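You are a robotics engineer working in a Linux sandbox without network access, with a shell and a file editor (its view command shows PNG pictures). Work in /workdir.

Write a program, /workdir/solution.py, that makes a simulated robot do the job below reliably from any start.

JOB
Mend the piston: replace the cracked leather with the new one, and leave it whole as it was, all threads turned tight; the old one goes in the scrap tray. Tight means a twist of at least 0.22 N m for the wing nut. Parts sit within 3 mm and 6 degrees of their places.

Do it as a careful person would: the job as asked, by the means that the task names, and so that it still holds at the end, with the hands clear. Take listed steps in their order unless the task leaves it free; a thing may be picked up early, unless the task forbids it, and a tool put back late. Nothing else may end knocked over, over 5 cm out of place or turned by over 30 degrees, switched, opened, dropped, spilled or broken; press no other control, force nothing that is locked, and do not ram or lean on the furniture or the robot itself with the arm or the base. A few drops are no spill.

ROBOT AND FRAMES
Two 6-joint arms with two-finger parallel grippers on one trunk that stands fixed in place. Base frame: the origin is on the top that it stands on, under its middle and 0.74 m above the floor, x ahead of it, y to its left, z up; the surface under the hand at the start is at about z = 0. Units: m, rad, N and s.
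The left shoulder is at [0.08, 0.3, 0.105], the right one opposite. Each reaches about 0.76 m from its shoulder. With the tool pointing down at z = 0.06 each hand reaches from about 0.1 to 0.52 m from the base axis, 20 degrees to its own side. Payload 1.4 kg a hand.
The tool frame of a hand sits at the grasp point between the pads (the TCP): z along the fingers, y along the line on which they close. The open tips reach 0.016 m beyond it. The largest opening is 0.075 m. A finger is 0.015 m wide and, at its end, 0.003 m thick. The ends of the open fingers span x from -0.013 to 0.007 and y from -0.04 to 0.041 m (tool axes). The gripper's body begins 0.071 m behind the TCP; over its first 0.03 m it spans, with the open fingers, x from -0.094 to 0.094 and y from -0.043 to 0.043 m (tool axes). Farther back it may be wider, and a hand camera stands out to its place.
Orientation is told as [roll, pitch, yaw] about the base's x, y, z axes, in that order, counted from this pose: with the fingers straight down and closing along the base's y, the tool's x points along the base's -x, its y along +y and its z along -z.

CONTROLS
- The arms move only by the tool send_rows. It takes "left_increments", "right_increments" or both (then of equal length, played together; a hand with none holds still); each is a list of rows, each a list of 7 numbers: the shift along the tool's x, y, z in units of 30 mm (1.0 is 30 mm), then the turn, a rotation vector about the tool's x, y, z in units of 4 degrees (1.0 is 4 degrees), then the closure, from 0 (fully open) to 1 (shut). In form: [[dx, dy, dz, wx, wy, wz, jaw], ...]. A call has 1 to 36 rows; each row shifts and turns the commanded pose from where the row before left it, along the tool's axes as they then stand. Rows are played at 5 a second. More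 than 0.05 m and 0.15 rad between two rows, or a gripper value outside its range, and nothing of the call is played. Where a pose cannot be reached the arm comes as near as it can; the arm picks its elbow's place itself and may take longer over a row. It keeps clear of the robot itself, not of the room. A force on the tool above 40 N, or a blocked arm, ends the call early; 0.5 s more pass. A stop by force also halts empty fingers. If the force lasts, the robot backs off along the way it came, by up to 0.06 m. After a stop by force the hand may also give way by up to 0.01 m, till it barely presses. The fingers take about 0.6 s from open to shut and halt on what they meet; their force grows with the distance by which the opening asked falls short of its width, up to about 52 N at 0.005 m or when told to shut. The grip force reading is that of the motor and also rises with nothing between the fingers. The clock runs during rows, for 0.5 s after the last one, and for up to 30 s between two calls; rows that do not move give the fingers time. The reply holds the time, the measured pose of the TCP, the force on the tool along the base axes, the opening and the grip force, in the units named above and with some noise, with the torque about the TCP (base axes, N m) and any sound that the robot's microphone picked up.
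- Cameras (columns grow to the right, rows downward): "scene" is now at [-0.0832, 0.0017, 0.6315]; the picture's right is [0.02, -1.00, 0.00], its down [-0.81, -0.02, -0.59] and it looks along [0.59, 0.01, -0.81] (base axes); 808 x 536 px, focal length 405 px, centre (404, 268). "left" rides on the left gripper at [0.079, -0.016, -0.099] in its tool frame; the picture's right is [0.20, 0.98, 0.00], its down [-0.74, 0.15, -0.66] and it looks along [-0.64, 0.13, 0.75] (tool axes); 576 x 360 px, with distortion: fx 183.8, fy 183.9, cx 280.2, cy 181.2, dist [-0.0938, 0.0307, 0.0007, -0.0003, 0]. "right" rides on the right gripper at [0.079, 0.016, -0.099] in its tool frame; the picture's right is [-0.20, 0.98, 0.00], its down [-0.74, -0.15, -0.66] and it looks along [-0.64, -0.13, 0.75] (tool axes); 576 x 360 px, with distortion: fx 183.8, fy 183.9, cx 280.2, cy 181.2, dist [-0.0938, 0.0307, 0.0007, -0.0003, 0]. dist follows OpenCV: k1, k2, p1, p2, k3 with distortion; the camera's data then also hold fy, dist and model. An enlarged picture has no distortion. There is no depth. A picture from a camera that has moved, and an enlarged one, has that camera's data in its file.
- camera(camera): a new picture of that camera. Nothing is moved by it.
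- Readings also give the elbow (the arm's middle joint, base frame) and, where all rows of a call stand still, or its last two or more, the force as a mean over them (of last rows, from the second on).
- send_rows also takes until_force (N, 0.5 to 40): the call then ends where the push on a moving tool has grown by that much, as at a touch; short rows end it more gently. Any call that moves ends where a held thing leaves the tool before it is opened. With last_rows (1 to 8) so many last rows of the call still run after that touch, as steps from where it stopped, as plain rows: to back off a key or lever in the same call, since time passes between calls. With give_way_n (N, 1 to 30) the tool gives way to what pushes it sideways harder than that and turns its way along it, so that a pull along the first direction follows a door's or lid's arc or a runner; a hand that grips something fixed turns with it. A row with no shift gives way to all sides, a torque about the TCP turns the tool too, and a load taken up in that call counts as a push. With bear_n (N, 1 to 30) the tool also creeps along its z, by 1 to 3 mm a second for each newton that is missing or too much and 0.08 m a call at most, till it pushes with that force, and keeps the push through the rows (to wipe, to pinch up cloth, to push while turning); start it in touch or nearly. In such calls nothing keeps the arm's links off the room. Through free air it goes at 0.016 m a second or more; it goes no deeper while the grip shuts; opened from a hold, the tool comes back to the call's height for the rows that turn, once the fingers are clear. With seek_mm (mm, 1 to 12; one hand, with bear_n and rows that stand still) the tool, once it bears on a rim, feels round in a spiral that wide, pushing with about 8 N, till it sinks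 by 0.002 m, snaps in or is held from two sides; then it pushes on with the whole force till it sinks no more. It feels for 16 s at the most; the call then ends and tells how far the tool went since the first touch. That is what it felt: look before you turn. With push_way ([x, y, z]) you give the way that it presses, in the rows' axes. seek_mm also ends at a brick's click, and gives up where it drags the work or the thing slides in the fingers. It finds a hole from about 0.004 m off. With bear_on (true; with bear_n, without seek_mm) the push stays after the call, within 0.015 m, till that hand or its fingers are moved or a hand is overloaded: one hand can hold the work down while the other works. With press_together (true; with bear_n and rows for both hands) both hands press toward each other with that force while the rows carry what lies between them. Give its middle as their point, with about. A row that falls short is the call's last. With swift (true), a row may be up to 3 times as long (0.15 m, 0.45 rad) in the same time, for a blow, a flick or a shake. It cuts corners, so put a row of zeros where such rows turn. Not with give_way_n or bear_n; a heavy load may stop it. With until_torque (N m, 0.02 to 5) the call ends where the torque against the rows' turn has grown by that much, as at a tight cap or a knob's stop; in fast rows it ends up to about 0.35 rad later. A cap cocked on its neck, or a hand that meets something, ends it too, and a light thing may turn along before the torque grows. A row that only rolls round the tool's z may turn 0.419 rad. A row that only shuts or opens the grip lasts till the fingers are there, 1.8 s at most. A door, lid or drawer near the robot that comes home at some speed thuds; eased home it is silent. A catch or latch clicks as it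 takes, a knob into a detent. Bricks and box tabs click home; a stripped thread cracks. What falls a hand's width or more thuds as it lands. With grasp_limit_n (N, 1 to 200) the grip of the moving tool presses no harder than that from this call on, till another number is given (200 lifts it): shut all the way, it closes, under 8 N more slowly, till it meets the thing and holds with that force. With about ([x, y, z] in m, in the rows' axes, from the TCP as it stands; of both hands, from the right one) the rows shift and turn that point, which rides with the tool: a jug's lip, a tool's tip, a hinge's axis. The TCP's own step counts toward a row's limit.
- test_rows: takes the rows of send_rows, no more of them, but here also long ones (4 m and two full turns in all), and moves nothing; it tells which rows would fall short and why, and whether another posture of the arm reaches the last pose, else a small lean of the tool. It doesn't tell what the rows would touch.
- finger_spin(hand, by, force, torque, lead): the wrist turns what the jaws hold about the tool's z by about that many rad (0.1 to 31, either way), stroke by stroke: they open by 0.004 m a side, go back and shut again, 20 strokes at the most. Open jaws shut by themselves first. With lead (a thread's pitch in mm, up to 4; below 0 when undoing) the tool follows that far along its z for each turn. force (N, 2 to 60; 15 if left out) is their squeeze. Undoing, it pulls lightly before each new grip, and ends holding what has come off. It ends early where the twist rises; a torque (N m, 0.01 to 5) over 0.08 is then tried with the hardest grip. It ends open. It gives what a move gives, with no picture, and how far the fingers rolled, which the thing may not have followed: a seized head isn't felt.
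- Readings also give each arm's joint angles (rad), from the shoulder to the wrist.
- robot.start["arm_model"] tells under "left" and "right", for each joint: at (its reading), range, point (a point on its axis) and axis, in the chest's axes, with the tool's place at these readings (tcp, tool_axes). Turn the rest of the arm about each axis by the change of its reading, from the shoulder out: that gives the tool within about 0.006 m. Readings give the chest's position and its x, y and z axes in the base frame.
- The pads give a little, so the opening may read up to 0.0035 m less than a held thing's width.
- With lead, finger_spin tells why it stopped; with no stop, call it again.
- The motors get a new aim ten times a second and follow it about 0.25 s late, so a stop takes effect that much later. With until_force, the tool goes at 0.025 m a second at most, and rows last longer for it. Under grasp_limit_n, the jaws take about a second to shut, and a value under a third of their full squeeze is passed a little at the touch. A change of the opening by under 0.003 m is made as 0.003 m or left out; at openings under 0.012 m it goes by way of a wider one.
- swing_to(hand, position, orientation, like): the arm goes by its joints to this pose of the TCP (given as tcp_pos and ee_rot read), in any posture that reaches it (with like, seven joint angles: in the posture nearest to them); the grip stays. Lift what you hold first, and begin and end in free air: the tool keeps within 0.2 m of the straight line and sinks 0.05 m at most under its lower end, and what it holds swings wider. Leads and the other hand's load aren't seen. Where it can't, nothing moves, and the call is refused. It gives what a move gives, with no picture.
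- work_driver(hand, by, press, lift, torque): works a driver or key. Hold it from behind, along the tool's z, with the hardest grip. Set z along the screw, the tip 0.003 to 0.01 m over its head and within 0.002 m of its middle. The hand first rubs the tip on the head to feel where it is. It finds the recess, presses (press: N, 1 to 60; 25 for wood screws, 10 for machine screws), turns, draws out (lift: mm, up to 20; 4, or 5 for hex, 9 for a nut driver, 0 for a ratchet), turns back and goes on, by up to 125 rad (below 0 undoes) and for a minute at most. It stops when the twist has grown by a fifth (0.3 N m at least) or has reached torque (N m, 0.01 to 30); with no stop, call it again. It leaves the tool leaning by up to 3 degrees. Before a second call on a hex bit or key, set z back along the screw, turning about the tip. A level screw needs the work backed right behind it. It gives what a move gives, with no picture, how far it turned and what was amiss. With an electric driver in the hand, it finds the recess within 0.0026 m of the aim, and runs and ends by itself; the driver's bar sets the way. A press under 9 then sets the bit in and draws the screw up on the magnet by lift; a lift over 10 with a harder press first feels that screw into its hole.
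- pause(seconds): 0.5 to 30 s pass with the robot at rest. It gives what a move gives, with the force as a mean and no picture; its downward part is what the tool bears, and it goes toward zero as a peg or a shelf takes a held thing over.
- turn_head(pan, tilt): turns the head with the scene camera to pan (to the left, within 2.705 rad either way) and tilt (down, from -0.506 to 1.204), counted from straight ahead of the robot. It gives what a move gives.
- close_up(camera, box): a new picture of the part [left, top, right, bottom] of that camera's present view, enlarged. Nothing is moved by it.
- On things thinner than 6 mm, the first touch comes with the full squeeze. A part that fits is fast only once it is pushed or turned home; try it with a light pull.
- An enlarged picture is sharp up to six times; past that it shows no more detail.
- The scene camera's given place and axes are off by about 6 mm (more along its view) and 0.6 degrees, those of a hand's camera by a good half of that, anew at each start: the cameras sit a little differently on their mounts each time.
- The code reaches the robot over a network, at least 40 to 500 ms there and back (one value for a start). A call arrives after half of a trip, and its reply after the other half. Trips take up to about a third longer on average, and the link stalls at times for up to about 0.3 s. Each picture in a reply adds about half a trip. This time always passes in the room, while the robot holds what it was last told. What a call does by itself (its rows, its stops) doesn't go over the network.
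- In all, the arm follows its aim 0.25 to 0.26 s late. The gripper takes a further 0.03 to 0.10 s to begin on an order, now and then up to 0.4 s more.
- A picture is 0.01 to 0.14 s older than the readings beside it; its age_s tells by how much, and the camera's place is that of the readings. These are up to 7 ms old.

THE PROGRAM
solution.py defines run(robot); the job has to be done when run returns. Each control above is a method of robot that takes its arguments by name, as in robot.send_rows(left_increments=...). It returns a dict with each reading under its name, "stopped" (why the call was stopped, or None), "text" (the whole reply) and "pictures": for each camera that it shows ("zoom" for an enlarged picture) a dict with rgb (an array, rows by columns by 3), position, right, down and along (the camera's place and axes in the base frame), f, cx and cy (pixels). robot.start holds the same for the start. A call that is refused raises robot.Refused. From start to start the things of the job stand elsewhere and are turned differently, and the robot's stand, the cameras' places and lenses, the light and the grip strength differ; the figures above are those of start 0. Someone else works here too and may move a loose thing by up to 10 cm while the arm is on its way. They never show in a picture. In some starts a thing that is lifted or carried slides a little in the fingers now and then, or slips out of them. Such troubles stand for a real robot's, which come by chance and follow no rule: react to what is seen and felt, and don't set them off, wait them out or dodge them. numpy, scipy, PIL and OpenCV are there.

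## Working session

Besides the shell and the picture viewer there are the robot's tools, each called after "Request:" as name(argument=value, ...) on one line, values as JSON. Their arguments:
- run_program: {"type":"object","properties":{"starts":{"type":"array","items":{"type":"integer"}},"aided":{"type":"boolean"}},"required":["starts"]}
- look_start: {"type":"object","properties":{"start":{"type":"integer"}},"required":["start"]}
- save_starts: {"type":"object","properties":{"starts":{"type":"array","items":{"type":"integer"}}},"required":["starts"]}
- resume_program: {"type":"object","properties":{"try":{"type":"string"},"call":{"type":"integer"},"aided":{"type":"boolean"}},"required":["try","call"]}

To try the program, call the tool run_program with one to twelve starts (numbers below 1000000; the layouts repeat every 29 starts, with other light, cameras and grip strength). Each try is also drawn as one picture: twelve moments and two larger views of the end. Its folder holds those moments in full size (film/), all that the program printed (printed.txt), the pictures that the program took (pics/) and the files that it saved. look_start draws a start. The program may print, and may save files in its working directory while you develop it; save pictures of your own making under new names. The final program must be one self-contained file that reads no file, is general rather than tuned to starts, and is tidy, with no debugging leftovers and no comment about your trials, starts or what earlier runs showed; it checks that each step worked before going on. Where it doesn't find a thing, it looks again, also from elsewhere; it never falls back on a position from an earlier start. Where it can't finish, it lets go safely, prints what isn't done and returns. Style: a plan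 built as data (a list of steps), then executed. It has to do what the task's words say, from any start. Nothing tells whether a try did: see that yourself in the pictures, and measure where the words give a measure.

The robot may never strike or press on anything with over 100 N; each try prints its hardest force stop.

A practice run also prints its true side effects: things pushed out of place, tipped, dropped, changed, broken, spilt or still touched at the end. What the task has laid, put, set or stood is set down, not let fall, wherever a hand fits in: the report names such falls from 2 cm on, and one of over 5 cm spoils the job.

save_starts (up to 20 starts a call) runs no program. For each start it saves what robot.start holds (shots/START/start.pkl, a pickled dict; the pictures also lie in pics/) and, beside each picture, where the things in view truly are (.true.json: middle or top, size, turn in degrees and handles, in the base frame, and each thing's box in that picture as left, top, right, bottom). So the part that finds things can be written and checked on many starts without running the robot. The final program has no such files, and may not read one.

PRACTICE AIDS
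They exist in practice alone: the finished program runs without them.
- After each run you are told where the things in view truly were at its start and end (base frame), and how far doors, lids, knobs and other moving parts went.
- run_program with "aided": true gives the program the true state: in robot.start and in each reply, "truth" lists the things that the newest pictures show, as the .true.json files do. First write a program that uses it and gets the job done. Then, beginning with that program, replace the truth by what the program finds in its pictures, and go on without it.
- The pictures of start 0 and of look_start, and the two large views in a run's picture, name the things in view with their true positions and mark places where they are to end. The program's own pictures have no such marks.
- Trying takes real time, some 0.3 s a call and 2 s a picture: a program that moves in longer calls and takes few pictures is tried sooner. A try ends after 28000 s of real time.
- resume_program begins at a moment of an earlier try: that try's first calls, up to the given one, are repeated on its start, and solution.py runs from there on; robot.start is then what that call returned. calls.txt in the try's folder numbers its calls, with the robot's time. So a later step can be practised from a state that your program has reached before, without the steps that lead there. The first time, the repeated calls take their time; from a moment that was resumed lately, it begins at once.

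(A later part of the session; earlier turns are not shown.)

```bash
cd /workdir/dev; cat c6_job.py
```

```text
# ---------------------------------------------------------------- the job

class Job(Bench):
    """The steps. Each sets out from what is known at the time, so it can be tried again after a mishap."""
    STROKE = 90 * DEG       # the nut is turned from this roll of the hand to the opposite one
    TIGHT = 0.36            # N m on the nut, beyond what the running wrist shows

    def __init__(self, robot):
        super().__init__(robot)
        self.main = self.helper = None
        self.joined = True      # the cracked leather still clings to the seat
        self.sightings = []     # where the rod appears at various rolls of the hand

    # ---- getting ready

    def survey(self):
        for pose in scan(self.head.whole, LEAFLET.shape, LEAFLET.stances, (0.45, 0), (0.15, 0.42), 0.06)[:1]:
            self.places[LEAFLET] = grounded(self.head.whole, pose, Pose(R=pose.R))
        self.rod = Pose(self.find(self.piston).p)
        self.main, self.helper = sorted(self.arms, key=lambda arm: apart(arm.base, self.rod.p))
        for arm in self.arms:
            self.retire(arm)
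            self.calibrate(arm)
        self.place_of(TRAY)
        self.place_of(NEW)

    def calibrate(self, arm):
        """Find where the hand camera really sits, from its view of the open fingers."""
        share, pose = locate(arm.zoom(arm.pose(FINGERS.points), 0.012), FINGERS.shape, [arm.pose], 0.012, 0.012, tilt=0.001)
        if share > SURE:
            arm.mount_error = arm.mount_error + arm.pose.R.T @ (arm.pose(TIP) - pose(TIP))

    # ---- parts and the table

    def see_held(self, arm, view=None):
        """Measure how the part sits in the fingers."""
        guess = arm.pose @ arm.held
        view = view or arm.zoom(guess(arm.part.points), 0.01)
        share, pose = locate(view, arm.part.gripped, [guess], 0.008, 0.008)
        if arm.part is PAIR:
            bare = locate(view, SEAT.shape, [guess.raised(SEAT.seat - PAIR.seat)], 0.008, 0.008)
            if bare[0] > max(share, SURE):
                (share, pose), arm.part, self.joined = bare, SEAT, False
                self.hints[OLD] = self.hints[PAIR]
        if share < SURE:
            raise Trouble(f"the {arm.part.name} is not seen in the hand")
        arm.held = arm.pose.inverse() @ pose

    def seize(self, arm, part, pose, grip):
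        arm.shut(grip)
        held = arm.pose.inverse() @ pose
        if part.shape.round:
            held.R = swing(np.sign(held.axis[2]) * Z, held.axis) @ (np.eye(3) if held.axis[2] > 0 else TOOL_DOWN)
        arm.part, arm.held = part, held
        self.places.pop(part, None)
        self.hints[part] = pose.p

    def pick_up(self, arm, part, grips):
        """Take a part off the table; tells whether the arm has a way to."""
        def standing(pose):
            return pose if pose.axis[2] > 0 else part.flipped(pose)

        pose, heading = self.place_of(part), None
        for hover, reach in ((0.04, 0.03), (0.008, 0.012)):
            way, _ = self.best_grip(arm, part, standing(pose), grips, heading)
            if way is None:
                return False
            grip, heading = way
            if arm.opening != grip.opening or arm.gap < grip.opening - 0.004:
                arm.open(grip.opening)
            self.travel(arm, gripping(standing(pose).raised(part.height + hover - grip.tips), grip, heading))
            pose = self.confirm(arm, part, reach, [Pose()] if part.shape.round else part.stances)
        for _ in range(3):
            arm.move(gripping(standing(pose), grip, heading))
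            pose = self.confirm(arm, part, 0.006)
            if norm(gripping(standing(pose), grip, heading)(TIP) - arm.pose(TIP)) < 0.002:
                break
        self.seize(arm, part, pose, grip)
        arm.move(arm.pose.shifted(Z * 0.035))
        self.see_held(arm)
        return True

    def set_down(self, arm, spot, heading, opening=None):
        """Lower the held part till it rests on the spot, let go and see that it stands there."""
        part, goal = arm.part, arm.placing(Pose(spot), heading)
        heights = []
        with suppress(Stopped):
            for height in np.arange(0.018, -0.035, -0.003):
                arm.move(goal.shifted(Z * height))
                heights.append(arm.pose.p[2])
                if len(heights) > 2 and heights[-3] - heights[-1] < 0.0025:
                    break
            arm.move(arm.pose)
        self.places[part] = arm.pose @ arm.held
        arm.open(opening)
        arm.move(arm.pose.shifted(Z * (part.height + 0.025)), step=0.01)
        self.confirm(arm, part, 0.012)

    def park(self, arm, taker):
        spot, heading = self.free_spot(arm, taker)
        self.travel(arm, arm.placing(Pose(spot + Z * 0.035), heading))
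        with suppress(Trouble):
            self.see_held(arm)
        self.set_down(arm, spot, heading)

    def fetch(self, arm, part):
        """Get a part into this hand, from wherever it is."""
        other, = set(self.arms) - {arm}
        if arm.part is part:
            return
        if other.part is part:
            self.park(other, arm)
            self.retire(other)
        if arm.part:
            self.park(arm, self.main)
        if self.on_rod(part):
            self.lift_off(part)
            return self.fetch(arm, part) if arm is not self.main else None
        if not self.pick_up(arm, part, [part.grip]):
            grips = [replace(part.grip, tilt=tilt * DEG) for tilt in (20, 0, 40)]
            mover = next((each for each in (arm, other) if not each.part and self.pick_up(each, part, grips)), None)
            if mover is None:
                raise Trouble(f"the {part.name} is out of reach")
            self.park(mover, arm)
            self.retire(mover)
            self.fetch(arm, part)

    # ---- parts and the rod

    def see_rod(self, reach=0.006, tilt=2 * DEG, view=None):
        view = view or self.main.zoom(self.rod(self.piston.points), reach)
        share, rod = locate(view, self.piston.shape, [self.rod], reach, reach, tilt)
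        if share < SURE - 0.1:
            raise Trouble("the piston is not where it was expected")
        self.rod = rod

    def see_both(self, tilt=0.3 * DEG, reach=0.006):
        """Measure the held part and the rod in one picture; gives the part's foot in the rod's frame."""
        arm = self.main
        view = arm.zoom(np.vstack([self.rod(self.piston.points), (arm.pose @ arm.held)(arm.part.points)]), 0.006)
        self.see_held(arm, view)
        view.covers = [(arm.part.shape, arm.pose @ arm.held)]
        self.see_rod(reach, tilt, view)
        return self.foot()

    def foot(self):
        return self.rod.inverse()(self.main.pose(self.main.held.p))

    def see_on_rod(self, part, heights, stances=(Pose(),)):
        """Measure the rod, and a part on it at one of the heights, in one picture; gives the part's pose."""
        below = piston_with(*[other for other in self.stack if other is not part])
        guesses = [self.rod.raised(height) @ stance for height in heights for stance in stances]
        view = self.main.zoom(np.vstack([self.rod(below.points), guesses[0](part.points), guesses[-1](part.points)]), 0.006)
        share, pose = locate(view, part.shape, guesses, 0.006, 0.006, 3 * DEG)
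        if share < SURE:
            raise Trouble(f"the {part.name} is not seen on the rod")
        view.covers = [(part.shape, pose)]
        share, rod = locate(view, below.shape, [self.rod], 0.006, 0.006, 0.5 * DEG)
        if share > SURE - 0.1:
            self.rod = rod
        return pose

    def height_of(self, pose):
        return float(self.rod.inverse()(pose.p)[2])

    def over_rod(self, heading=None):
        """Bring the empty hand over the rod and measure it."""
        arm = self.main
        heading = arm.bearing(self.rod.p) if heading is None else heading
        top = ROD_TOP + (0.045 if NUT in self.stack else 0.025)
        self.travel(arm, arm.within_reach(gripping(self.rod.raised(top), COLLAR.grip, heading)))
        self.see_rod(0.03 if not self.sightings else 0.012, 5 * DEG)

    def on_rod(self, part):
        """Whether the part is on the rod; one that was lost near it is looked for there."""
        if part not in self.stack and part not in self.places and apart(self.hints[part], self.rod.p) < 0.06 and not self.main.part:
            with suppress(Trouble):
                self.over_rod()
                self.see_on_rod(part, [part.seat, ROD_TOP] if part is NUT else [part.seat], part.stances)
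                self.stack.append(part)
        return part in self.stack

    def heading_at_rod(self, part, poses):
        """A heading for sliding the part along the rod."""
        arm = self.main
        heading, _ = self.choose(arm, headings(arm.bearing(self.rod.p), 75), lambda heading: [
            poses(self.rod.raised(height), heading) for height in (part.seat, ROD_TOP + 0.005)], part.grip.opening, self.piston)
        if heading is None:
            raise Trouble("the rod is out of reach")
        return heading

    def lift_off(self, part):
        """Take the uppermost part off the rod."""
        arm, grip = self.main, part.grip
        if part is NUT:
            return self.unscrew()
        heading = self.heading_at_rod(part, lambda pose, heading: gripping(pose, grip, heading))
        arm.open(grip.opening)
        self.over_rod(heading)
        clear = gripping(self.rod.raised(ROD_TOP + 0.005), grip, heading)
        for lift in (0.006, 0, 0):
            arm.move(gripping(self.rod.raised(part.seat + lift), grip, heading), step=0.01)
            self.see_rod()
            if norm(gripping(self.rod.raised(part.seat), grip, heading)(TIP) - arm.pose(TIP)) < 0.0015:
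                break
        self.seize(arm, part, self.rod.raised(part.seat), grip)
        self.stack.remove(part)
        arm.move(clear, arm.within_reach(clear.shifted(self.rod.axis * 0.02)))
        self.see_held(arm)

    def align(self, heading):
        """Bring the held part's hole just over the rod's tip."""
        arm = self.main
        self.travel(arm, arm.within_reach(arm.placing(self.rod.raised(ROD_TOP + 0.03), heading)))
        self.see_both(3 * DEG, 0.012)
        for _ in range(5):
            arm.move(arm.placing(self.rod.raised(ROD_TOP + 0.004), heading))
            if norm(self.see_both()[:2]) < 0.0009:
                break

    def feel(self, goal, radius):
        """Bear on the rod's tip and feel round in a spiral."""
        across = [rotation(self.rod.axis * k * 36 * DEG) @ self.rod.R[:, 0] * radius * min(1, k / 14) for k in range(1, 21)]
        self.main.move(*[goal.shifted(offset) for offset in across], goal)

    def fit(self, part):
        """Put a part on the rod and slide it down to its place."""
        arm = self.main
        if self.on_rod(part):
            return
        self.fetch(arm, part)
        heading = self.heading_at_rod(part, arm.placing)
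        self.hints[part] = self.rod.p
        self.align(heading)
        goal = arm.placing(self.rod.raised(ROD_TOP - 0.009), heading)
        arm.move(goal, step=0.002)
        for radius in (0.0015, 0.003, 0.0045):
            if self.foot()[2] > ROD_TOP - 0.0055:
                self.feel(goal, radius)
        height = self.see_both(0.5 * DEG)[2]
        for stage in np.linspace(height, part.seat - 0.003, int((height - part.seat) / 0.03) + 2)[1:]:
            if height > ROD_TOP - 0.004:
                raise Trouble(f"the {part.name} did not go onto the rod")
            arm.move(arm.placing(self.rod.raised(stage), heading))
            height = self.see_both(1 * DEG)[2]
            if height > max(stage, part.seat) + 0.005:
                raise Trouble(f"the {part.name} is stuck on the rod")
        arm.move(arm.pose)
        arm.open()
        self.back_off(arm)
        self.stack.append(part)
        self.over_rod(heading)
        if abs(self.height_of(self.see_on_rod(part, [part.seat])) - part.seat) > 0.004:
            raise Trouble(f"the {part.name} does not sit at its place")

    # ---- the wing nut

    def wrench(self, roll, foot):
        """The pose of the upright hand around the nut, at a roll from the arm's own direction."""
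        rolls = np.array([seen for seen, _ in self.sightings])
        tips = np.array([rod([0, 0, ROD_TOP]) for _, rod in self.sightings])
        terms = np.c_[rolls * 0 + 1, np.cos(rolls), np.sin(rolls)]
        tip = [1, np.cos(roll), np.sin(roll)] @ np.linalg.solve(terms.T @ terms + np.diag([0, 0.01, 0.01]), terms.T @ tips)
        axis = self.sightings[0][1].axis
        return self.main.within_reach(Pose(tip + axis * (foot + 0.012 - ROD_TOP), hand_axes(self.main.bearing(tips[0]) + roll, 0, axis)))

    def roll(self, start, end, foot, lead=0.0):
        rolls = np.linspace(start, end, int(abs(end - start) / 0.135) + 2)[1:]
        self.main.move(*[self.wrench(roll, foot + lead * (roll - start) / (2 * np.pi)) for roll in rolls], step=0.01)

    def surround_nut(self, foot, last):
        """Lower the open hand around the nut, and learn where the rod appears as the hand rolls."""
        arm = self.main
        arm.open(arm.OPEN)
        self.over_rod()
        self.sightings, roll = [(0.0, self.rod)], 0.0
        arm.move(self.wrench(roll, foot))
        for goal in (0.0, -last, last):
            self.roll(roll, goal, foot)
            self.see_on_rod(NUT, np.arange(NUT.seat, ROD_TOP + 0.001, 0.005), NUT.stances)
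            self.sightings, roll = (self.sightings if goal else []) + [(goal, self.rod)], goal

    def grasp_nut(self, here, start, foot):
        """Roll the open hand to the start of a stroke and grip the nut along its wings; gives roll and foot."""
        arm = self.main
        self.roll(here, start, foot)
        nut = self.see_on_rod(NUT, [foot], NUT.stances)
        self.sightings.append((start, self.rod))
        middle = np.sign(start) * 16 * DEG
        roll = middle + wrap(np.arctan2(nut.R[1, 0], nut.R[0, 0]) - arm.bearing(self.rod.p) - middle, np.pi)
        foot = self.height_of(nut)
        self.roll(start, roll, foot)
        arm.shut(NUT.grip)
        return roll, foot

    def comes_free(self):
        """Pull lightly on the gripped nut; gives its pose if it comes."""
        arm = self.main
        with suppress(Stopped):
            arm.move(arm.within_reach(arm.pose.shifted(self.rod.axis * 0.007)), step=0.003)
        along = Pose(R=self.rod.R.T @ arm.pose.R @ TOOL_DOWN)
        along.R = swing(along.axis, Z) @ along.R
        nut = self.see_on_rod(NUT, [ROD_TOP - 0.001, ROD_TOP + 0.006], [along @ Pose(R=rotation(Z * turn * DEG)) for turn in (-20, 0, 20)])
        return nut if self.height_of(nut) > ROD_TOP + 0.003 else None

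    def unscrew(self):
        arm, foot, here = self.main, NUT.seat, -self.STROKE
        self.surround_nut(foot, here)
        for _ in range(24):
            roll, foot = self.grasp_nut(here, -self.STROKE, foot)
            here = self.STROKE
            self.roll(roll, here, foot, PITCH)
            nut = self.comes_free() if foot > ROD_TOP - 0.0035 else None
            if nut:
                self.stack.remove(NUT)
                arm.part, arm.held, self.hints[NUT] = NUT, arm.pose.inverse() @ nut, nut.p
                return self.back_off(arm)
            arm.open()
        raise Trouble("the wing nut does not come off")

    def start_nut(self):
        """Set the nut on the rod's tip and turn it till the thread holds it."""
        arm = self.main
        if self.on_rod(NUT):
            return
        self.fetch(arm, NUT)
        self.hints[NUT] = self.rod.p
        turns = arm.bearing(self.rod.p) + np.linspace(45, -45, 13) * DEG
        self.align(turns[0])
        goal = arm.placing(self.rod.raised(ROD_TOP - 0.004), turns[0])
        arm.move(goal, step=0.002)
        self.feel(goal, 0.0035)
        for third in np.split(turns[1:], 3):
            self.see_both()
            arm.move(*[arm.placing(self.rod.raised(ROD_TOP - 0.003), heading) for heading in third])
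        if self.comes_free():
            raise Trouble("the wing nut did not take the thread")
        arm.open(arm.OPEN)
        self.stack.append(NUT)
        self.back_off(arm)

    def tighten(self):
        """Run the nut down stroke by stroke, feeling the twist, till it is tight."""
        arm, foot, here = self.main, ROD_TOP - 0.001, self.STROKE
        self.surround_nut(foot, here)
        running = [0.08]
        for _ in range(30):
            here, foot = self.grasp_nut(here, self.STROKE, foot)
            twist = 0.0
            while here > -self.STROKE + 1e-6 and twist < self.TIGHT:
                step = (2 if twist > 0.15 else 8 if foot < NUT.seat + 0.004 else 60) * DEG
                goal = max(here - step, -self.STROKE)
                self.roll(here, goal, foot, PITCH)
                here, foot = goal, foot + PITCH * (goal - here) / (2 * np.pi)
                twist = arm.torque @ self.rod.axis - np.median(running)
                if step > 10 * DEG:
                    running.append(arm.torque @ self.rod.axis)
            arm.open()
            if twist >= self.TIGHT:
                self.back_off(arm)
                self.over_rod()
                if abs(self.height_of(self.see_on_rod(NUT, [foot], NUT.stances)) - NUT.seat) > 0.004:
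                    raise Trouble("the wing nut is tight before it is down")
                return
        raise Trouble("the wing nut does not get tight")

    # ---- the cracked leather

    def meeting(self):
        """Where the seat is held out, lying level, and each hand's heading there."""
        holder, helper = self.main, self.helper

        def holding(heading):
            return [holder.placing(frame, heading)]

        def taking(heading):
            return [gripping(OLD.flipped(frame).raised(back), OLD.grip, heading) for back in (0, 0.07)]

        best = self.SCANT, None
        for place in sorted((spot + Z * z for spot in grid((0.28, 0), (0.08, 0.12), 0.04) for z in (0.14, 0.18, 0.22, 0.26)),
                            key=lambda place: place[2] + apart(place, np.array([0.28, 0, 0]))):
            frame = Pose(place, swing(Z, Y * holder.outward))
            hold, room = self.choose(holder, np.array([0, 45, 90]) * DEG * holder.outward, holding, holder.gap, floor=0.01)
            if room > best[0]:
                take, more = self.choose(helper, np.array([0, 45, 90]) * DEG * helper.outward, taking, helper.OPEN, floor=0.01)
                if min(room, more) > best[0]:
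                    best = min(room, more), (frame, hold, take)
            if best[0] == self.AMPLE:
                break
        if best[1] is None:
            raise Trouble("no room for both hands to meet")
        return best[1]

    def strip(self):
        """Lift the seat off with the cracked leather, and pull that off it with the other hand."""
        holder, helper = self.main, self.helper
        if self.joined:
            self.fetch(holder, PAIR)
        if not self.joined:
            return
        self.retire(helper)
        frame, hold, take = self.meeting()
        self.travel(holder, holder.placing(frame, hold))
        self.see_held(holder)
        pose = holder.pose @ holder.held

        def facing(back):
            return gripping(OLD.flipped(pose).raised(back), OLD.grip, take)

        helper.open(OLD.grip.opening)
        self.travel(helper, facing(0.07))
        try:
            for back, reach in ((0.022, 0.035), (0, 0.008), (0, 0.005)):
                pose = self.see(helper, PAIR, pose, reach)
                helper.move(facing(back))
            for squeeze in (0, 0.002, 0.004):
                self.seize(helper, OLD, pose, replace(OLD.grip, shut=OLD.grip.shut - squeeze))
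                for back in (0.006, 0.012, 0.04):
                    with suppress(Stopped):
                        helper.move(facing(back), step=0.002)
                self.see_held(holder)
                if not self.joined:
                    self.hints[OLD] = pose.p
                    break
                helper.open()
                pose = self.see(helper, PAIR, pose, 0.008)
                helper.move(facing(0))
            else:
                raise Trouble("the cracked leather does not come off the seat")
        finally:
            helper.move(facing(0.07), step=0.01)

    def scrap(self):
        """Lay the cracked leather in the tray."""
        def lying():
            return self.places[TRAY].inverse()(self.places[OLD].p) if OLD in self.places else np.ones(3)

        arm = min(self.arms, key=lambda each: apart(each.base, self.place_of(TRAY).p))
        self.fetch(arm, OLD)
        for hover, reach in ((0.09, 0.035), (0.045, 0.012)):
            tray = self.places[TRAY]
            heading, _ = self.choose(arm, headings(arm.bearing(tray.p), 90),
                                     lambda heading: [arm.placing(Pose(tray.p + Z * lift), heading) for lift in (TRAY_FLOOR, hover)], 0.064)
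            if heading is None:
                raise Trouble("the scrap tray is out of reach")
            self.travel(arm, arm.placing(Pose(tray.p + Z * hover), heading))
            tray = self.confirm(arm, TRAY, reach, [Pose(R=rotation(Z * turn * DEG)) for turn in (-8, -4, 0, 4, 8)])
        self.set_down(arm, tray.p + Z * TRAY_FLOOR, heading, 0.064)
        self.confirm(arm, TRAY, 0.012)
        if (abs(lying()[:2]) > TRAY_INSIDE - 0.02).any():
            raise Trouble("the cracked leather is not in the tray")
        self.retire(arm)

    # ---- the rest

    def set_aside(self, part):
        if part not in self.places:
            self.fetch(self.main, part)
            self.park(self.main, self.main)

    def back_off(self, arm):
        """Rise straight out of whatever the hand is in."""
        tip = arm.pose(TIP)
        at_rod = self.rod is not None and apart(tip, self.rod([0, 0, tip[2]])) < 0.045
        rise = (ROD_TOP + 0.028 + (arm.part.grip.tips if arm.part else 0) if at_rod else 0.05) - tip[2]
        if rise > 0.003:
            arm.move(arm.within_reach(arm.pose.shifted((self.rod.axis if at_rod else Z) * rise)), step=0.008)

    def recover(self):
        """After a mishap, note what has left the hands and bring them into free air."""
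        for arm in self.arms:
            if arm.part and arm.gap < 0.4 * arm.part.grip.width:
                self.hints[arm.part], arm.part = arm.pose.p, None
            if not arm.part and arm.gap < arm.opening - 0.004:
                arm.open()
            self.back_off(arm)

    def withdraw(self):
        """Set down what the hands still hold, and take them aside."""
        for arm in self.arms:
            if arm.part:
                self.park(arm, arm)
            self.retire(arm)


PLAN = [
    ("find the things", Job.survey),
    ("unscrew the wing nut and set it aside", Job.set_aside, NUT),
    ("set the collar aside", Job.set_aside, COLLAR),
    ("set the valve weight aside", Job.set_aside, WEIGHT),
    ("set the valve disc aside", Job.set_aside, DISC),
    ("pull the cracked leather off the valve seat", Job.strip),
    ("set the valve seat aside", Job.set_aside, SEAT),
    ("put the cracked leather in the scrap tray", Job.scrap),
    ("fit the new leather", Job.fit, NEW),
    ("fit the valve seat", Job.fit, SEAT),
    ("fit the valve disc", Job.fit, DISC),
    ("fit the valve weight", Job.fit, WEIGHT),
    ("fit the collar", Job.fit, COLLAR),
    ("start the wing nut on its thread", Job.start_nut),
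    ("turn the wing nut tight", Job.tighten),
    ("take the hands clear", Job.withdraw),
]
ATTEMPTS = 6


def run(robot):
    job = Job(robot)
    for index, (words, action, *arguments) in enumerate(PLAN):
        for _ in range(ATTEMPTS):
            try:
                action(job, *arguments)
                break
            except (Trouble, robot.Refused) as trouble:
                print(f"While trying to {words}: {trouble}.")
                with suppress(Trouble, robot.Refused):
                    job.recover()
        else:
            with suppress(Trouble, robot.Refused):
                job.withdraw()
            print("Not done: " + "; ".join(step[0] for step in PLAN[index:]) + ".")
            return
    print("The piston is mended.")
```

```bash
cd /workdir/dev; cat dbg2.py; cat fake.py; cat ov.py; cat off.py; cat t_scan.py; ls /workdir/runs; ls /workdir/runs/024_start31 | head; cat /workdir/runs/024_start31/printed.txt | tail -20
```

```text
# ======== development only
import builtins, pickle, time, traceback, functools
np.set_printoptions(precision=1,suppress=True,linewidth=200)
_log=open('log.txt','w'); SHOTS={}; _n=[0]; _t0=time.time(); _d=[0]; _last={}; _views=[]
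def log(*a): builtins.print(' '*_d[0],*a,file=_log,flush=True)
def print(*a): builtins.print(*a); log('!!!',*a)
def fmt(v):
    if isinstance(v,Arm): return v.side
    if isinstance(v,Thing): return v.name
    if isinstance(v,Pose): return 'P%s'%(v.p*1e3).round().astype(int)
    if isinstance(v,np.ndarray): return str((v*1e3).round(1))
    if isinstance(v,float): return '%.4g'%v
    if isinstance(v,tuple): return '('+','.join(fmt(x) for x in v)+')'
    if isinstance(v,(int,bool,type(None))): return str(v)
    return '.'
def trace(cls,names,ret=False):
    for name in names.split():
        def make(f,name):
            @functools.wraps(f)
            def g(self,*a,**k):
                log('>',name,*[fmt(x) for x in a],'t=%.0f/%.0f'%(_last.get('t',0),time.time()-_t0)); _d[0]+=1
                try: r=f(self,*a,**k)
                finally: _d[0]-=1
                if ret: log('<',name,fmt(r))
                return r
            return g
        setattr(cls,name,make(getattr(cls,name),name))
trace(Job,'survey pick_up set_down park lift_off align feel fit surround_nut unscrew start_nut tighten strip scrap set_aside recover withdraw travel')
trace(Job,'find grasp_nut comes_free free_spot meeting',True)
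PLAN=[(w,getattr(Job,f.__name__),*a) for w,f,*a in PLAN]
_read=Arm.read
def read(self,reply):
    _read(self,reply); _last.update(reply); self.reply=reply
    extra=[l for l in reply['text'].split('\n') if not l.startswith(('t:','left_','right_','chest','head','left joints','right joints','stops so far'))]
    if extra and any(extra): log('   TEXT',*[e[:200] for e in extra])
Arm.read=read
_follow=Arm.follow
def follow(self,path):
    _follow(self,path); g=self.forward(path[-1])[0]
    log('  mv',self.side[0],len(path),fmt(g),'err',(self.pose(TIP)-g(TIP))*1e3,'%.1f'%(norm(rotvec(g.R.T@self.pose.R))/DEG),'F',np.array(self.reply[self.side+'_contact_force']),'Tz %.2f'%self.torque[2],'gap %.1f'%(self.gap*1e3),'sl %.2f'%min(self.slack(j) for j in path[::3]))
Arm.follow=follow
_shut=Arm.shut
def shut(self,grip):
    try: _shut(self,grip)
    finally: log('  shut gap %.1f'%(self.gap*1e3),self.reply[self.side+'_gripper_force'])
Arm.shut=shut
_zoom=Camera.zoom
def zoom(self,points,margin):
    v=_zoom(self,points,margin); v.name='%03d'%_n[0]; _n[0]+=1; v.fits=[]
    cv2.imwrite(v.name+'.jpg',v.rgb[...,::-1],[1,93])
    SHOTS[v.name]=dict(position=v.camera.p,right=v.camera.R[:,0],down=v.camera.R[:,1],along=v.camera.R[:,2],f=v.f,cx=v.centre[0]+.5,cy=v.centre[1]+.5,dist=list(v.dist),fits=[])
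    return v
Camera.zoom=zoom
def shape_name(s):
    for t in (OLD,NEW,SEAT,PAIR,DISC,WEIGHT,COLLAR,NUT,TRAY,FINGERS):
        if s is t.shape or s is getattr(t,'gripped',0): return t.name.split()[-1] if t not in (OLD,NEW,PAIR) else {OLD:'old',NEW:'new',PAIR:'pair'}[t]
    return 'rod%d'%len(s.profiles)
_locate=locate
def locate(view,shape,guesses,reach,depth,tilt=10*DEG):
    q,p=_locate(view,shape,guesses,reach,depth,tilt); g=guesses[0]; h=.152 if shape_name(shape)[:3]=='rod' else 0
    d=g.raised(h).inverse()@p.raised(h)
    log('  see',view.name,shape_name(shape),'%.2f'%q,'at',p([0,0,h])*1e3,'d',d.p*1e3,'ax',d.axis[:2]/DEG)
    SHOTS[view.name]['fits'].append((shape_name(shape),q,p.p,p.R,view.outline(shape,p)[1].astype(np.float16))); return q,p
_sb=Job.see_both
def see_both(self,*a):
    r=_sb(self,*a); log('  FOOT',r*1e3); return r
Job.see_both=see_both
_run=run
def run(robot):
    try: _run(robot)
    except Exception: log(traceback.format_exc()); raise
    finally: pickle.dump(SHOTS,open('shots.pkl','wb')); log('END t=%.0f/%.0f'%(_last.get('t',0),time.time()-_t0),'pictures',_n[0])
# offline stand-in: kinematics + crude contacts, perfect vision
import sys,os,pickle,json,glob,time
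os.makedirs('/tmp/fk%d'%os.getpid(),exist_ok=True); os.chdir('/tmp/fk%d'%os.getpid())
exec(''.join(open(f).read() for f in sorted(glob.glob('/workdir/dev/c[1-9]_*.py'))))
np.set_printoptions(precision=1,suppress=True,linewidth=200)
class Robot:
    class Refused(Exception): pass
    def __init__(s,n,seed=0,events=''):
        s.start=pickle.load(open(f'/workdir/shots/{n}/start.pkl','rb')); T={t['name']:t for t in json.load(open(f'/workdir/shots/{n}/pics/000_scene.true.json'))['things']}
        tp=lambda k,d=0: Pose([*T[k]['centre'][:2],0],rotation(Z*(T[k]['yaw']+d)*DEG))
        s.rod=Pose(tp('wing nut').p); s.w={NEW:tp('new leather'),TRAY:tp('scrap tray'),LEAFLET:tp('piston leaflet',90)@Pose([-.0965,0,0])}
        for p in (OLD,SEAT,DISC,WEIGHT,COLLAR): s.w[p]=s.rod.raised(p.seat)
        s.w[NUT]=tp('wing nut').raised(.142); s.turn=0.; s.engaged=True; s.joined=True
        s.k={d:Arm(s,d) for d in ('left','right')}; s.hold={'left':None,'right':None}; s.t=0; s.calls=0; s.pics=0; s.rng=np.random.default_rng(seed); s.events=events; s.tz=0; s.minroom=(1,''); s.note=[]; s.carried=0
        for a in s.k.values(): a.q=a.joints.copy(); a.qc=a.q.copy(); a.cl=0
    def onrod(s,p): return apart(s.w[p].p,s.rod.p)<.006 and s.w[p].p[2]<.152
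    def held(s,d,tool):
        h=s.hold[d]
        if not h: return
        p,rel=h; new=tool@rel
        if p is NUT and s.engaged:
            old=s.w[NUT]; dy=wrap(np.arctan2(new.R[1,0],new.R[0,0])-np.arctan2(old.R[1,0],old.R[0,0])); s.turn+=dy
            z=.142+s.turn*PITCH/2/np.pi; s.w[NUT]=Pose(s.rod([0,0,z]),rotation(Z*dy)@old.R); s.tz=(.07 if dy<0 else -.1)+max(0,.25-s.turn*1.1)*(dy<=0)
            if z>.152: s.engaged=False; s.hold[d]=(p,tool.inverse()@s.w[NUT])
            return
        if p is NUT and apart(new.p,s.rod.p)<.002 and new.p[2]<.151: s.engaged=True; s.turn=.009/PITCH*2*np.pi; s.w[NUT]=Pose(s.rod([0,0,.151]),swing(new.axis,Z)@new.R); return
        if p is OLD and s.joined and norm(new.p-s.w[SEAT].raised(-.003).p)>.005: s.joined=False
        s.w[p]=new
        if p is SEAT and s.joined and not any(x and x[0] is OLD for x in s.hold.values()): s.w[OLD]=new.raised(-.003)
    def fall(s,p):
        f=s.w[p]
        if p is NUT and s.engaged: return
        if apart(f.p,s.rod.p)<.004 and f.p[2]<.153: z=p.seat; s.w[p]=s.rod.raised(z); drop=f.p[2]-z
        else:
            low=f(p.points)[:,2].min()-(.003 if p is SEAT and s.joined else 0); drop=low; q=f.p.copy(); up=np.sign(f.axis[2])
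            if low>.02:
                while True:
                    q=f.p+s.rng.normal(size=3)*.05
                    if apart(q,s.rod.p)>.1 and .12<q[0]<.4 and all(apart(q,o.p)>.06 for k,o in s.w.items() if k is not p) and all(apart(q,a.base)>.13 for a in s.k.values()): break
                if 'f' in s.events: up=s.rng.choice([1,-1])
                elif p is not OLD: up=1
            s.w[p]=Pose([*q[:2],(0 if up>0 else p.height)+(.003 if p is SEAT and s.joined and up>0 else 0)],swing(f.axis,Z*up+1e-6)@f.R)
        if p is SEAT and s.joined: s.w[OLD]=s.w[p].raised(-.003)
        if drop>.01: s.note.append('fall %s %.0f'%(p.name,drop*1e3))
    def send_rows(s,left_increments=None,right_increments=None,**o):
        d='left' if left_increments else 'right'; a=s.k[d]; s.calls+=1; s.t+=.7; stop=None
        rows=left_increments or right_increments; assert len(rows)<=36
        for r in rows:
            r=np.array(r); assert norm(r[:3])*.03<=.05 and norm(r[3:6])*4*DEG<=.15 and 0<=r[6]<=1; s.t+=.2
            a.command=a.command@Pose(r[:3]*.03,rotation(r[3:6]*4*DEG)); a.qc=a.solve(a.command,a.qc)
            assert a.slack(a.qc)>-1e-3,'limit'
            h=s.hold[d]; a.part=h and h[0]; sag=a.sag(a.qc); a.part=None
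            a.q=np.clip(a.q,a.qc-sag-a.FRICTION,a.qc-sag+a.FRICTION); tool=a.forward(a.q)[0]
            if h:
                f=tool@h[1]; low=f(h[0].points)[:,2].min()-(h[0].seat if apart(f.p,s.rod.p)<.006 else 0)
                if low<0 and not(h[0] is NUT and s.engaged): tool=tool.shifted(-Z*low)
            a.pose=tool; s.held(d,tool)
            for p in (NEW,TRAY,SEAT,DISC,WEIGHT,COLLAR,NUT):
                if 'm' in s.events and s.w[p].p[2]<.01 and not (h and h[0] is p) and .1<norm(tool.p-s.w[p].p)<.15 and s.rng.random()<.015 and not(p is TRAY and apart(s.w[OLD].p,s.w[p].p)<.07):
                    q=s.w[p].p+rotation(Z*s.rng.random()*7)@X*s.rng.uniform(.05,.1); r_=.07*(p is TRAY)
                    if apart(q,s.rod.p)>.1+r_ and .1<q[0]<.42 and all(apart(q,o.p)>.06+r_+.07*(k is TRAY) for k,o in s.w.items() if k is not p) and all(apart(q,a.base)>.12+r_ for a in s.k.values()) and s.w[LEAFLET].inverse()(q)[0]<-.04-r_: s.w[p]=Pose(q,s.w[p].R); s.note.append('moved '+p.name)
            if h and 's' in s.events and not(h[0] is NUT and s.engaged) and s.rng.random()<.003 and not (h[0] is OLD and s.joined):
                s.hold[d]=None; s.fall(h[0]); a.gap=(1-a.cl)*.075; stop='the held thing left the tool'; a.command=tool; a.qc=a.q.copy(); s.note.append('slip '+h[0].name); break
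            if r[6]!=a.cl:
                gap=(1-r[6])*.075
                if r[6]>a.cl and not h:
                    tip=tool(TIP); a.gap=gap
                    for p in (NUT,COLLAR,WEIGHT,DISC,SEAT,NEW,OLD):
                        l=s.w[p].inverse()(tip); wall=p in(NEW,OLD) and abs(np.hypot(*l[:2])-.0265)<.006
                        if (np.hypot(*l[:2])<.012 or wall) and -.005<l[2]<p.height+.003 and not(p is SEAT and (l[2]<.01 and s.joined)):
                            s.hold[d]=(p,tool.inverse()@s.w[p]); a.gap=max(gap,.0036 if wall else p.grip.width if p is not NEW else .05); break
                elif r[6]<a.cl:
                    a.gap=gap; s.hold[d]=None
                    if h and not(h[0] is OLD and s.joined) and not any(x and x[0] is h[0] for x in s.hold.values()): s.fall(h[0])
                a.cl=r[6]
            own=a.bulk(a.q,a.gap)
            for name,ob in (('leaflet',LEAFLET.bulk_at(s.w[LEAFLET])),)+((('piston',piston_with(*[p for p in (OLD,NEW,SEAT,DISC,WEIGHT,COLLAR,NUT) if s.onrod(p)]).bulk_at(s.rod)),) if apart(tool(TIP),s.rod.p)>.04 else ()):
                s.minroom=min(s.minroom,(round(float(((cdist(own[:,:3],ob[:,:3])-ob[:,3]).min(1)-own[:,3]).min()),3),name,s.step))
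        return s.reply(stop)
    def reply(s,stop=None):
        R={'stopped':stop,'text':'','t':s.t}
        for d,a in s.k.items():
            q=np.zeros(7); q[a.JOINTS]=a.q
            R.update({d+'_tcp_pos':a.pose.p,d+'_ee_rot':Rotation.from_matrix(a.pose.R@TOOL_DOWN).as_euler('xyz'),d+'_joint angles':q,d+'_wrist_torque':[0,0,s.tz],d+'_finger_gap':a.gap})
        return R
    def swing_to(s,hand,position,orientation,like):
        a=s.k[hand]; a.command=Pose(position,Rotation.from_euler('xyz',orientation).as_matrix()@TOOL_DOWN); return s.reply()
    def truth(s,shape):
        if shape is FINGERS.shape: return []
        if shape is PAIR.shape: return [s.w[OLD]] if s.joined else []
        for t,p in s.w.items():
            if shape is t.shape or shape is getattr(t,'gripped',0): return [] if t is SEAT and s.joined else [p]
        return [s.rod]
def zoom(self,points,margin):
    R.pics+=1; v=View.__new__(View); v.__dict__.update(self.whole.__dict__); v.covers=[]; return v
Camera.zoom=zoom
def locate(view,shape,guesses,reach,depth,tilt=0):
    for p in R.truth(shape):
        for g in guesses:
            if norm(p.p-g.p)<1.3*reach+.002 and angle(p.axis,g.axis)<.5 and view.shows(view.project(p.p+p.axis*.01*(1+9*(p is R.rod)))):
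                if shape.round: return .8,Pose(p.p,swing(g.axis,p.axis)@g.R)
                return .8,(p if p.R[:,0]@g.R[:,0]>=0 else p@Pose(R=rotation(Z*np.pi)))
    return .1,guesses[0]
def scan(view,shape,stances,middle,reach,spacing):
    return [p for p in R.truth(shape) if (abs(p.p[:2]-np.array(middle)[:2])<np.array(reach)+.03).all() and view.shows(view.project(p.p)) and min(angle(p.axis,s.axis) for s in stances)<.5]
def mk(w,f):
    def g(*a):
        R.step=w; return f(*a)
    return g
PLAN=[(w,mk(w,f),*a) for w,f,*a in PLAN]
if __name__=='__main__':
  for n in eval(sys.argv[1]):
    R=Robot(n%29,n,sys.argv[2] if len(sys.argv)>2 else ''); t0=time.time(); out=[]
    import builtins
    def print(*a): out.append(' '.join(map(str,a)).replace('While trying to ','')[:150])
    run(R)
    ok=all(R.onrod(p) and abs(R.w[p].p[2]-p.seat)<.002 and R.w[p].axis[2]>0 for p in (NEW,SEAT,DISC,WEIGHT,COLLAR,NUT)) and apart(R.w[OLD].p,R.w[TRAY].p)<.02
    builtins.print(n,'OK' if ok else 'FAIL','t %.0f calls %d pics %d cpu %.0f'%(R.t,R.calls,R.pics,time.time()-t0),R.minroom,R.note,out[:-1] if ok else out[-7:],flush=True)
import sys,glob,pickle,cv2,numpy as np
# ov.py run cols width ids...
r=sys.argv[1]; d=sorted(glob.glob('/workdir/runs/*'+r if '_' in r else '/workdir/runs/%03d_*'%int(r)))[-1]; cols=int(sys.argv[2]); w=int(sys.argv[3]); S=pickle.load(open(d+'/shots.pkl','rb')); ims=[]
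ids=[]
for a in sys.argv[4:]: ids+=list(range(int(a.split('-')[0]),int(a.split('-')[-1])+1))
for i in ids:
    n='%03d'%i; im=(255*(cv2.imread(d+'/'+n+'.jpg')/255.)**.7).astype(np.uint8); k=w/im.shape[1]; im=cv2.resize(im,None,fx=k,fy=k,interpolation=cv2.INTER_AREA)[:int(w*.667)]
    for j,(name,q,p,R,px) in enumerate(S[n]['fits']):
        for u in px[::2].astype(float):
            x,y=int((u[0]+.5)*k),int((u[1]+.5)*k)
            if y<im.shape[0] and x<im.shape[1]: im[y,x]=[(0,255,0),(255,255,0),(255,0,255)][j%3]
    cv2.putText(im,n+' '+' '.join('%s %.2f'%f[:2] for f in S[n]['fits']),(2,12),0,.4,(0,255,255),1); ims.append(im)
h=max(i.shape[0] for i in ims); W=np.zeros((h*((len(ims)+cols-1)//cols),w*cols,3),np.uint8)
for k,i in enumerate(ims): W[k//cols*h:k//cols*h+i.shape[0],k%cols*w:k%cols*w+i.shape[1]]=i[:,:w]
cv2.imwrite('/tmp/m.png',W)
import pickle,glob,os,sys,json
_d=os.getcwd(); os.chdir('/tmp')
exec(''.join(open(f).read() for f in sorted(glob.glob('/workdir/dev/c[1-9]_*.py'))))
os.chdir(_d); np.set_printoptions(precision=2,suppress=True,linewidth=200)
class Fake:
    def __init__(s,n): s.start=pickle.load(open(f'/workdir/shots/{n}/start.pkl','rb')); s.truth={t['name']:t for t in json.load(open(f'/workdir/shots/{n}/pics/000_scene.true.json'))['things']}
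def load(run,name):
    d=glob.glob('/workdir/runs/%03d_*'%run)[0] if isinstance(run,int) else '/workdir/runs/'+run
    S=pickle.load(open(d+'/shots.pkl','rb')); name=[k for k in S if k.startswith(name)][0]; m=S[name]
    m['rgb']=cv2.imread(d+'/'+name+'.png')[...,::-1].copy(); v=View(m); v.poses=[Pose(*p) for p in m['poses']]; v.extra=m['extra']; return v
def draw(v,fits,k=1):
    im=cv2.resize((255*(v.rgb/255.)**.7).astype(np.uint8),None,fx=k,fy=k,interpolation=cv2.INTER_CUBIC)
    for s,p in fits:
        for u in v.outline(s,p)[1]: im[int(round((u[1]+.5)*k-.5)),int(round((u[0]+.5)*k-.5))]=(0,255,0)
    return im
def save(ims,cols,f='/tmp/m.png'):
    h=max(i.shape[0] for i in ims); w=max(i.shape[1] for i in ims); W=np.zeros((h*((len(ims)+cols-1)//cols),w*cols,3),np.uint8)
    for k,i in enumerate(ims): W[k//cols*h:k//cols*h+i.shape[0],k%cols*w:k%cols*w+i.shape[1]]=i
    cv2.imwrite(f,W[...,::-1])
exec(open('/workdir/dev/off.py').read())
import time
which=sys.argv[1]
for n in range(29):
    f=Fake(n); v=View(f.start['pictures']['scene']); t0=time.time()
    thing,name,pl,sp={'p':(piston_with(OLD,SEAT,DISC,WEIGHT,COLLAR,NUT),'wing nut',grid((.1,.45),(-.45,.45),.07),.07),'l':(NEW,'new leather',grid((.05,.5),(-.5,.5),.07),.07),
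      't':(TRAY,'scrap tray',grid((.1,.5),(-.5,.5),.07),.07),'f':(LEAFLET,'piston leaflet',grid((.3,.6),(-.42,.42),.06),.06)}[which]
    r=scan(v,thing.shape,thing.stances,pl,sp); T=f.truth[name]; c=np.array([*T['centre'][:2],0])
    if which=='f': c=c-rotation(Z*(T['yaw']+90)*DEG)@X*.0965
    print(n,'%.1fs'%(time.time()-t0),' '.join('%.2f(%d)'%(q,norm((p.p-c)[:2])*1e3) for q,p in r),'z %.0f yaw %.0f'%(r[0][1].p[2]*1e3,wrap(np.arctan2(*r[0][1].R[1::-1,0])/DEG-T['yaw']-(90 if which=='f' else 0),180)),flush=True)
003_start0
004_start0
005_start0
006_start5
007_start0
007_start33
008_start0
009_start0
010_start0
011_start0
012_start0
013_start0
014_start0
015_start0
016_start0
017_start0
018_start0
019_start0
020_start0
021_start0
022_start0
023_start0
024_start31
024_start36
000.jpg
001.jpg
002.jpg
003.jpg
004.jpg
005.jpg
006.jpg
007.jpg
008.jpg
009.jpg
While trying to unscrew the wing nut and set it aside: no free spot on the table.
While trying to unscrew the wing nut and set it aside: no free spot on the table.
While trying to unscrew the wing nut and set it aside: no free spot on the table.
While trying to unscrew the wing nut and set it aside: no free spot on the table.
While trying to unscrew the wing nut and set it aside: no free spot on the table.
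While trying to unscrew the wing nut and set it aside: no free spot on the table.
Not done: unscrew the wing nut and set it aside; set the collar aside; set the valve weight aside; set the valve disc aside; pull the cracked leather off the valve seat; set the valve seat aside; put the cracked leather in the scrap tray; fit the new leather; fit the valve seat; fit the valve disc; fit the valve weight; fit the collar; start the wing nut on its thread; turn the wing nut tight; take the hands clear.
```

View /workdir/start0/pics/000_scene.png

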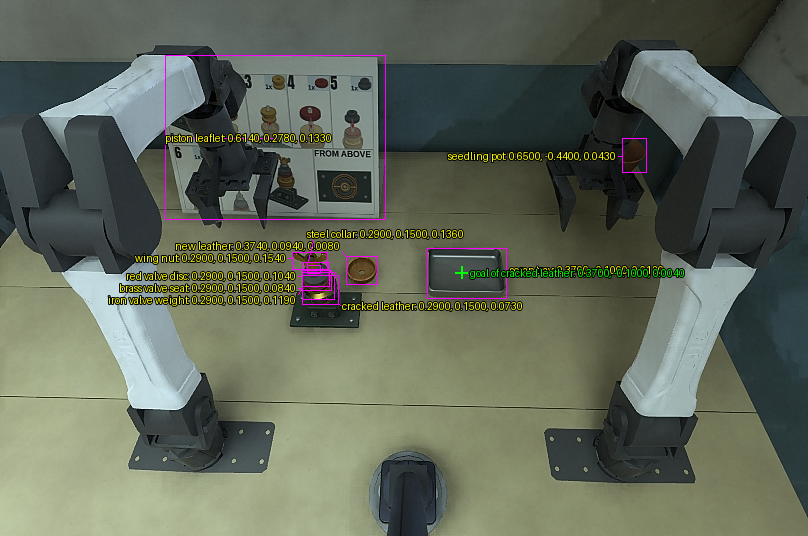

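```bash
cd /workdir/runs/024_start31; wc -l log.txt; grep -v "mv " log.txt | cut -c1-150 | head -130
```

```text
179 log.txt
 > survey t=0/0
  > find piston t=0/12
     see 001 rod7 0.83 at [295.  144.7 151.7] d [-3.6 -1.2  4.2] ax [-0.5  0. ]
  < find P[295 145   0]
  > travel left P[250 389 160] t=0/24
    see 002 fingers 0.83 at [252.2 389.2 163.3] d [-1.9  0.5 -0.4] ax [0. 0.]
  > travel right P[ 250 -389  160] t=19/27
    see 003 fingers 0.82 at [ 255.5 -385.7  152.6] d [-2.4  3.1  8.9] ax [0. 0.]
  > find scrap tray t=22/29
     see 005 tray 0.92 at [ 389.7 -110.6  -22. ] d [-0.1 -1.9  0.4] ax [ 0.2 -0.3]
  < find P[ 373 -107    1]
  > find new leather t=22/49
     see 007 new 0.87 at [167.5 161.8  -2.3] d [-1.6 -0.9  3.9] ax [ 0.1 -0.5]
  < find P[166 161   0]
 > set_aside wing nut t=22/53
  > lift_off wing nut t=22/53
   > unscrew t=22/53
    > surround_nut 0.142 -1.571 t=22/53
     > travel left P[292 146 213] t=37/54
       see 008 rod7 0.89 at [285.7 145.5 155.3] d [-9.3  0.9  3.3] ax [2.1 2.5]
       see 009 nut 0.84 at [288.2 148.1 144.6] d [ 2.9  3.  -0.5] ax [-0.1 -0.2]
       see 009 rod6 0.88 at [288.3 148.6 155. ] d [ 2.6  3.2 -0.1] ax [ 0.  -0.2]
       see 010 nut 0.85 at [288.7 149.3 146.6] d [0.8 1.  1.7] ax [-0.8  0.6]
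       see 010 rod6 0.89 at [289.  149.5 157. ] d [0.6 0.8 2. ] ax [-0.5  0.4]
       see 011 nut 0.85 at [284.3 147.  143.5] d [-4.3 -1.9 -3.7] ax [ 0.9 -1.4]
       see 011 rod6 0.85 at [284.7 147.4 153.6] d [-4.2 -2.  -3.6] ax [ 0.4 -0.7]
    > grasp_nut -1.571 -1.571 0.142 t=60/78
       see 012 nut 0.72 at [284.3 147.4 143.4] d [-0.   0.3 -0.1] ax [0. 0.]
       see 012 rod6 0.84 at [284.6 147.6 153.2] d [-0.   0.2 -0.3] ax [ 0.1 -0.2]
       shut gap 22.8 36.2
    < grasp_nut (-0.914,0.1422)
    > grasp_nut 1.571 -1.571 0.1422 t=75/100
       see 013 nut 0.77 at [284.4 147.8 144.4] d [0.1 0.5 1. ] ax [ 0.5 -0.1]
       see 013 rod6 0.84 at [284.6 147.5 153.3] d [ 0.  -0.   0.1] ax [ 0. -0.]
       shut gap 22.8 32.4
    < grasp_nut (-1.61,0.1431)
    > grasp_nut 1.571 -1.571 0.1431 t=93/123
       see 014 nut 0.58 at [284.1 147.6 145.2] d [-0.2  0.3  0.7] ax [1.3 0.4]
       see 014 rod6 0.84 at [284.4 147.5 153.3] d [-0.2 -0.  -0. ] ax [-0. -0.]
       shut gap 22.7 36.9
    < grasp_nut (-1.69,0.1439)
    > grasp_nut 1.571 -1.571 0.1439 t=111/146
       see 015 nut 0.78 at [284.1 147.3 145.7] d [-0.   0.   0.5] ax [-0.2  0.2]
       see 015 rod6 0.85 at [284.3 147.4 153.4] d [-0.1 -0.1  0.1] ax [0. 0.]
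       shut gap 22.9 32.4
    < grasp_nut (-1.438,0.1443)
    > grasp_nut 1.571 -1.571 0.1443 t=130/167
       see 016 nut 0.80 at [284.3 147.5 146.5] d [0.3 0.3 0.8] ax [0.3 0.2]
       see 016 rod6 0.84 at [284.5 147.3 153.2] d [ 0.2 -0.  -0.2] ax [-0.  0.]
       shut gap 22.8 36.7
    < grasp_nut (-1.608,0.1453)
    > grasp_nut 1.571 -1.571 0.1453 t=148/185
       see 017 nut 0.57 at [284.2 147.4 146.9] d [-0.   0.3  0.4] ax [ 0.5 -0.2]
       see 017 rod6 0.83 at [284.4 147.3 152.9] d [-0.1 -0.1 -0.3] ax [ 0.  -0.1]
       shut gap 22.7 36.1
    < grasp_nut (-1.688,0.146)
    > grasp_nut 1.571 -1.571 0.146 t=166/202
       see 018 nut 0.83 at [284.2 147.3 147.9] d [-0.   0.2  1. ] ax [-0.4  0.1]
       see 018 rod6 0.85 at [284.2 147.2 153.2] d [-0.2 -0.1  0.3] ax [-0.  0.]
       shut gap 22.9 31.9
    < grasp_nut (-1.441,0.1466)
    > grasp_nut 1.571 -1.571 0.1466 t=185/221
       see 019 nut 0.79 at [284.4 147.3 148.8] d [0.3 0.2 1. ] ax [0.2 0.2]
       see 019 rod6 0.84 at [284.5 147.2 153.5] d [ 0.2 -0.   0.2] ax [-0.  0.]
       shut gap 22.8 32.3
    < grasp_nut (-1.603,0.1474)
    > grasp_nut 1.571 -1.571 0.1474 t=204/241
       see 020 nut 0.65 at [284.7 147.3 149.8] d [0.4 0.2 1. ] ax [-2.2  0. ]
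       see 020 rod6 0.83 at [284.5 147.1 153.6] d [-0.  -0.1  0.1] ax [-0. -0.]
       shut gap 22.7 36.0
    < grasp_nut (-1.491,0.1482)
    > grasp_nut 1.571 -1.571 0.1482 t=222/261
       see 021 nut 0.84 at [284.4 147.  149.9] d [0.1 0.1 0.2] ax [-0.5 -0.1]
       see 021 rod6 0.84 at [284.5 147.  153.2] d [ 0.  -0.1 -0.3] ax [0. 0.]
       shut gap 22.8 36.3
    < grasp_nut (-1.675,0.1487)
    > comes_free t=239/279
       see 022 nut 0.85 at [288.5 149.4 154.5] d [ 4.7 -0.5  2.4] ax [1. 1.]
       see 022 rod6 0.86 at [288.7 149.2 157.9] d [4.1 2.  4.9] ax [-0.3  0.9]
    < comes_free None
    > grasp_nut 1.571 -1.571 0.1487 t=242/284
       see 023 nut 0.78 at [284.2 147.4 151. ] d [-4.3 -1.4 -3.8] ax [ 0.7 -0.8]
       see 023 rod6 0.83 at [284.3 147.4 153.6] d [-4.3 -1.5 -4.5] ax [ 0.3 -0.8]
       shut gap 22.9 36.7
    < grasp_nut (-1.604,0.1494)
    > comes_free t=259/302
       see 024 nut 0.84 at [289.1 149.3 155.4] d [ 5.  -1.3  3. ] ax [0.9 0.9]
       see 024 rod6 0.87 at [289.4 149.1 157.9] d [4.9 1.5 4.5] ax [-0.4  0.8]
    < comes_free None
    > grasp_nut 1.571 -1.571 0.1494 t=262/307
       see 025 nut 0.72 at [284.4 147.5 151.9] d [-4.8 -1.3 -3.6] ax [ 1.1 -0.9]
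       see 025 rod6 0.85 at [284.4 147.3 153.5] d [-4.8 -1.6 -4.6] ax [ 0.4 -0.9]
       shut gap 22.8 32.9
    < grasp_nut (-1.61,0.1504)
    > comes_free t=280/325
       see 026 nut 0.86 at [291.3 148.7 162.7] d [ 5.9 -3.  10.4] ax [-0.1  1.8]
       see 026 rod6 0.86 at [289.  148.6 157.7] d [4.4 1.1 4.4] ax [-0.5  0.9]
    < comes_free P[291 149 163]
  > park left left t=284/331
   > free_spot left left t=284/331
 !!! While trying to unscrew the wing nut and set it aside: no free spot on the table.
 > recover t=284/335
 > set_aside wing nut t=284/335
  > park left left t=284/335
   > free_spot left left t=284/335
 !!! While trying to unscrew the wing nut and set it aside: no free spot on the table.
 > recover t=284/339
 > set_aside wing nut t=284/339
  > park left left t=284/339
   > free_spot left left t=284/339
 !!! While trying to unscrew the wing nut and set it aside: no free spot on the table.
 > recover t=284/346
 > set_aside wing nut t=284/346
  > park left left t=284/346
   > free_spot left left t=284/346
 !!! While trying to unscrew the wing nut and set it aside: no free spot on the table.
 > recover t=284/350
 > set_aside wing nut t=284/350
  > park left left t=284/350
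   > free_spot left left t=284/350
 !!! While trying to unscrew the wing nut and set it aside: no free spot on the table.
 > recover t=284/354
 > set_aside wing nut t=284/354
  > park left left t=284/354
   > free_spot left left t=284/354
 !!! While trying to unscrew the wing nut and set it aside: no free spot on the table.
 > recover t=284/359
 > withdraw t=284/359
  > park left left t=284/359
   > free_spot left left t=284/359
```

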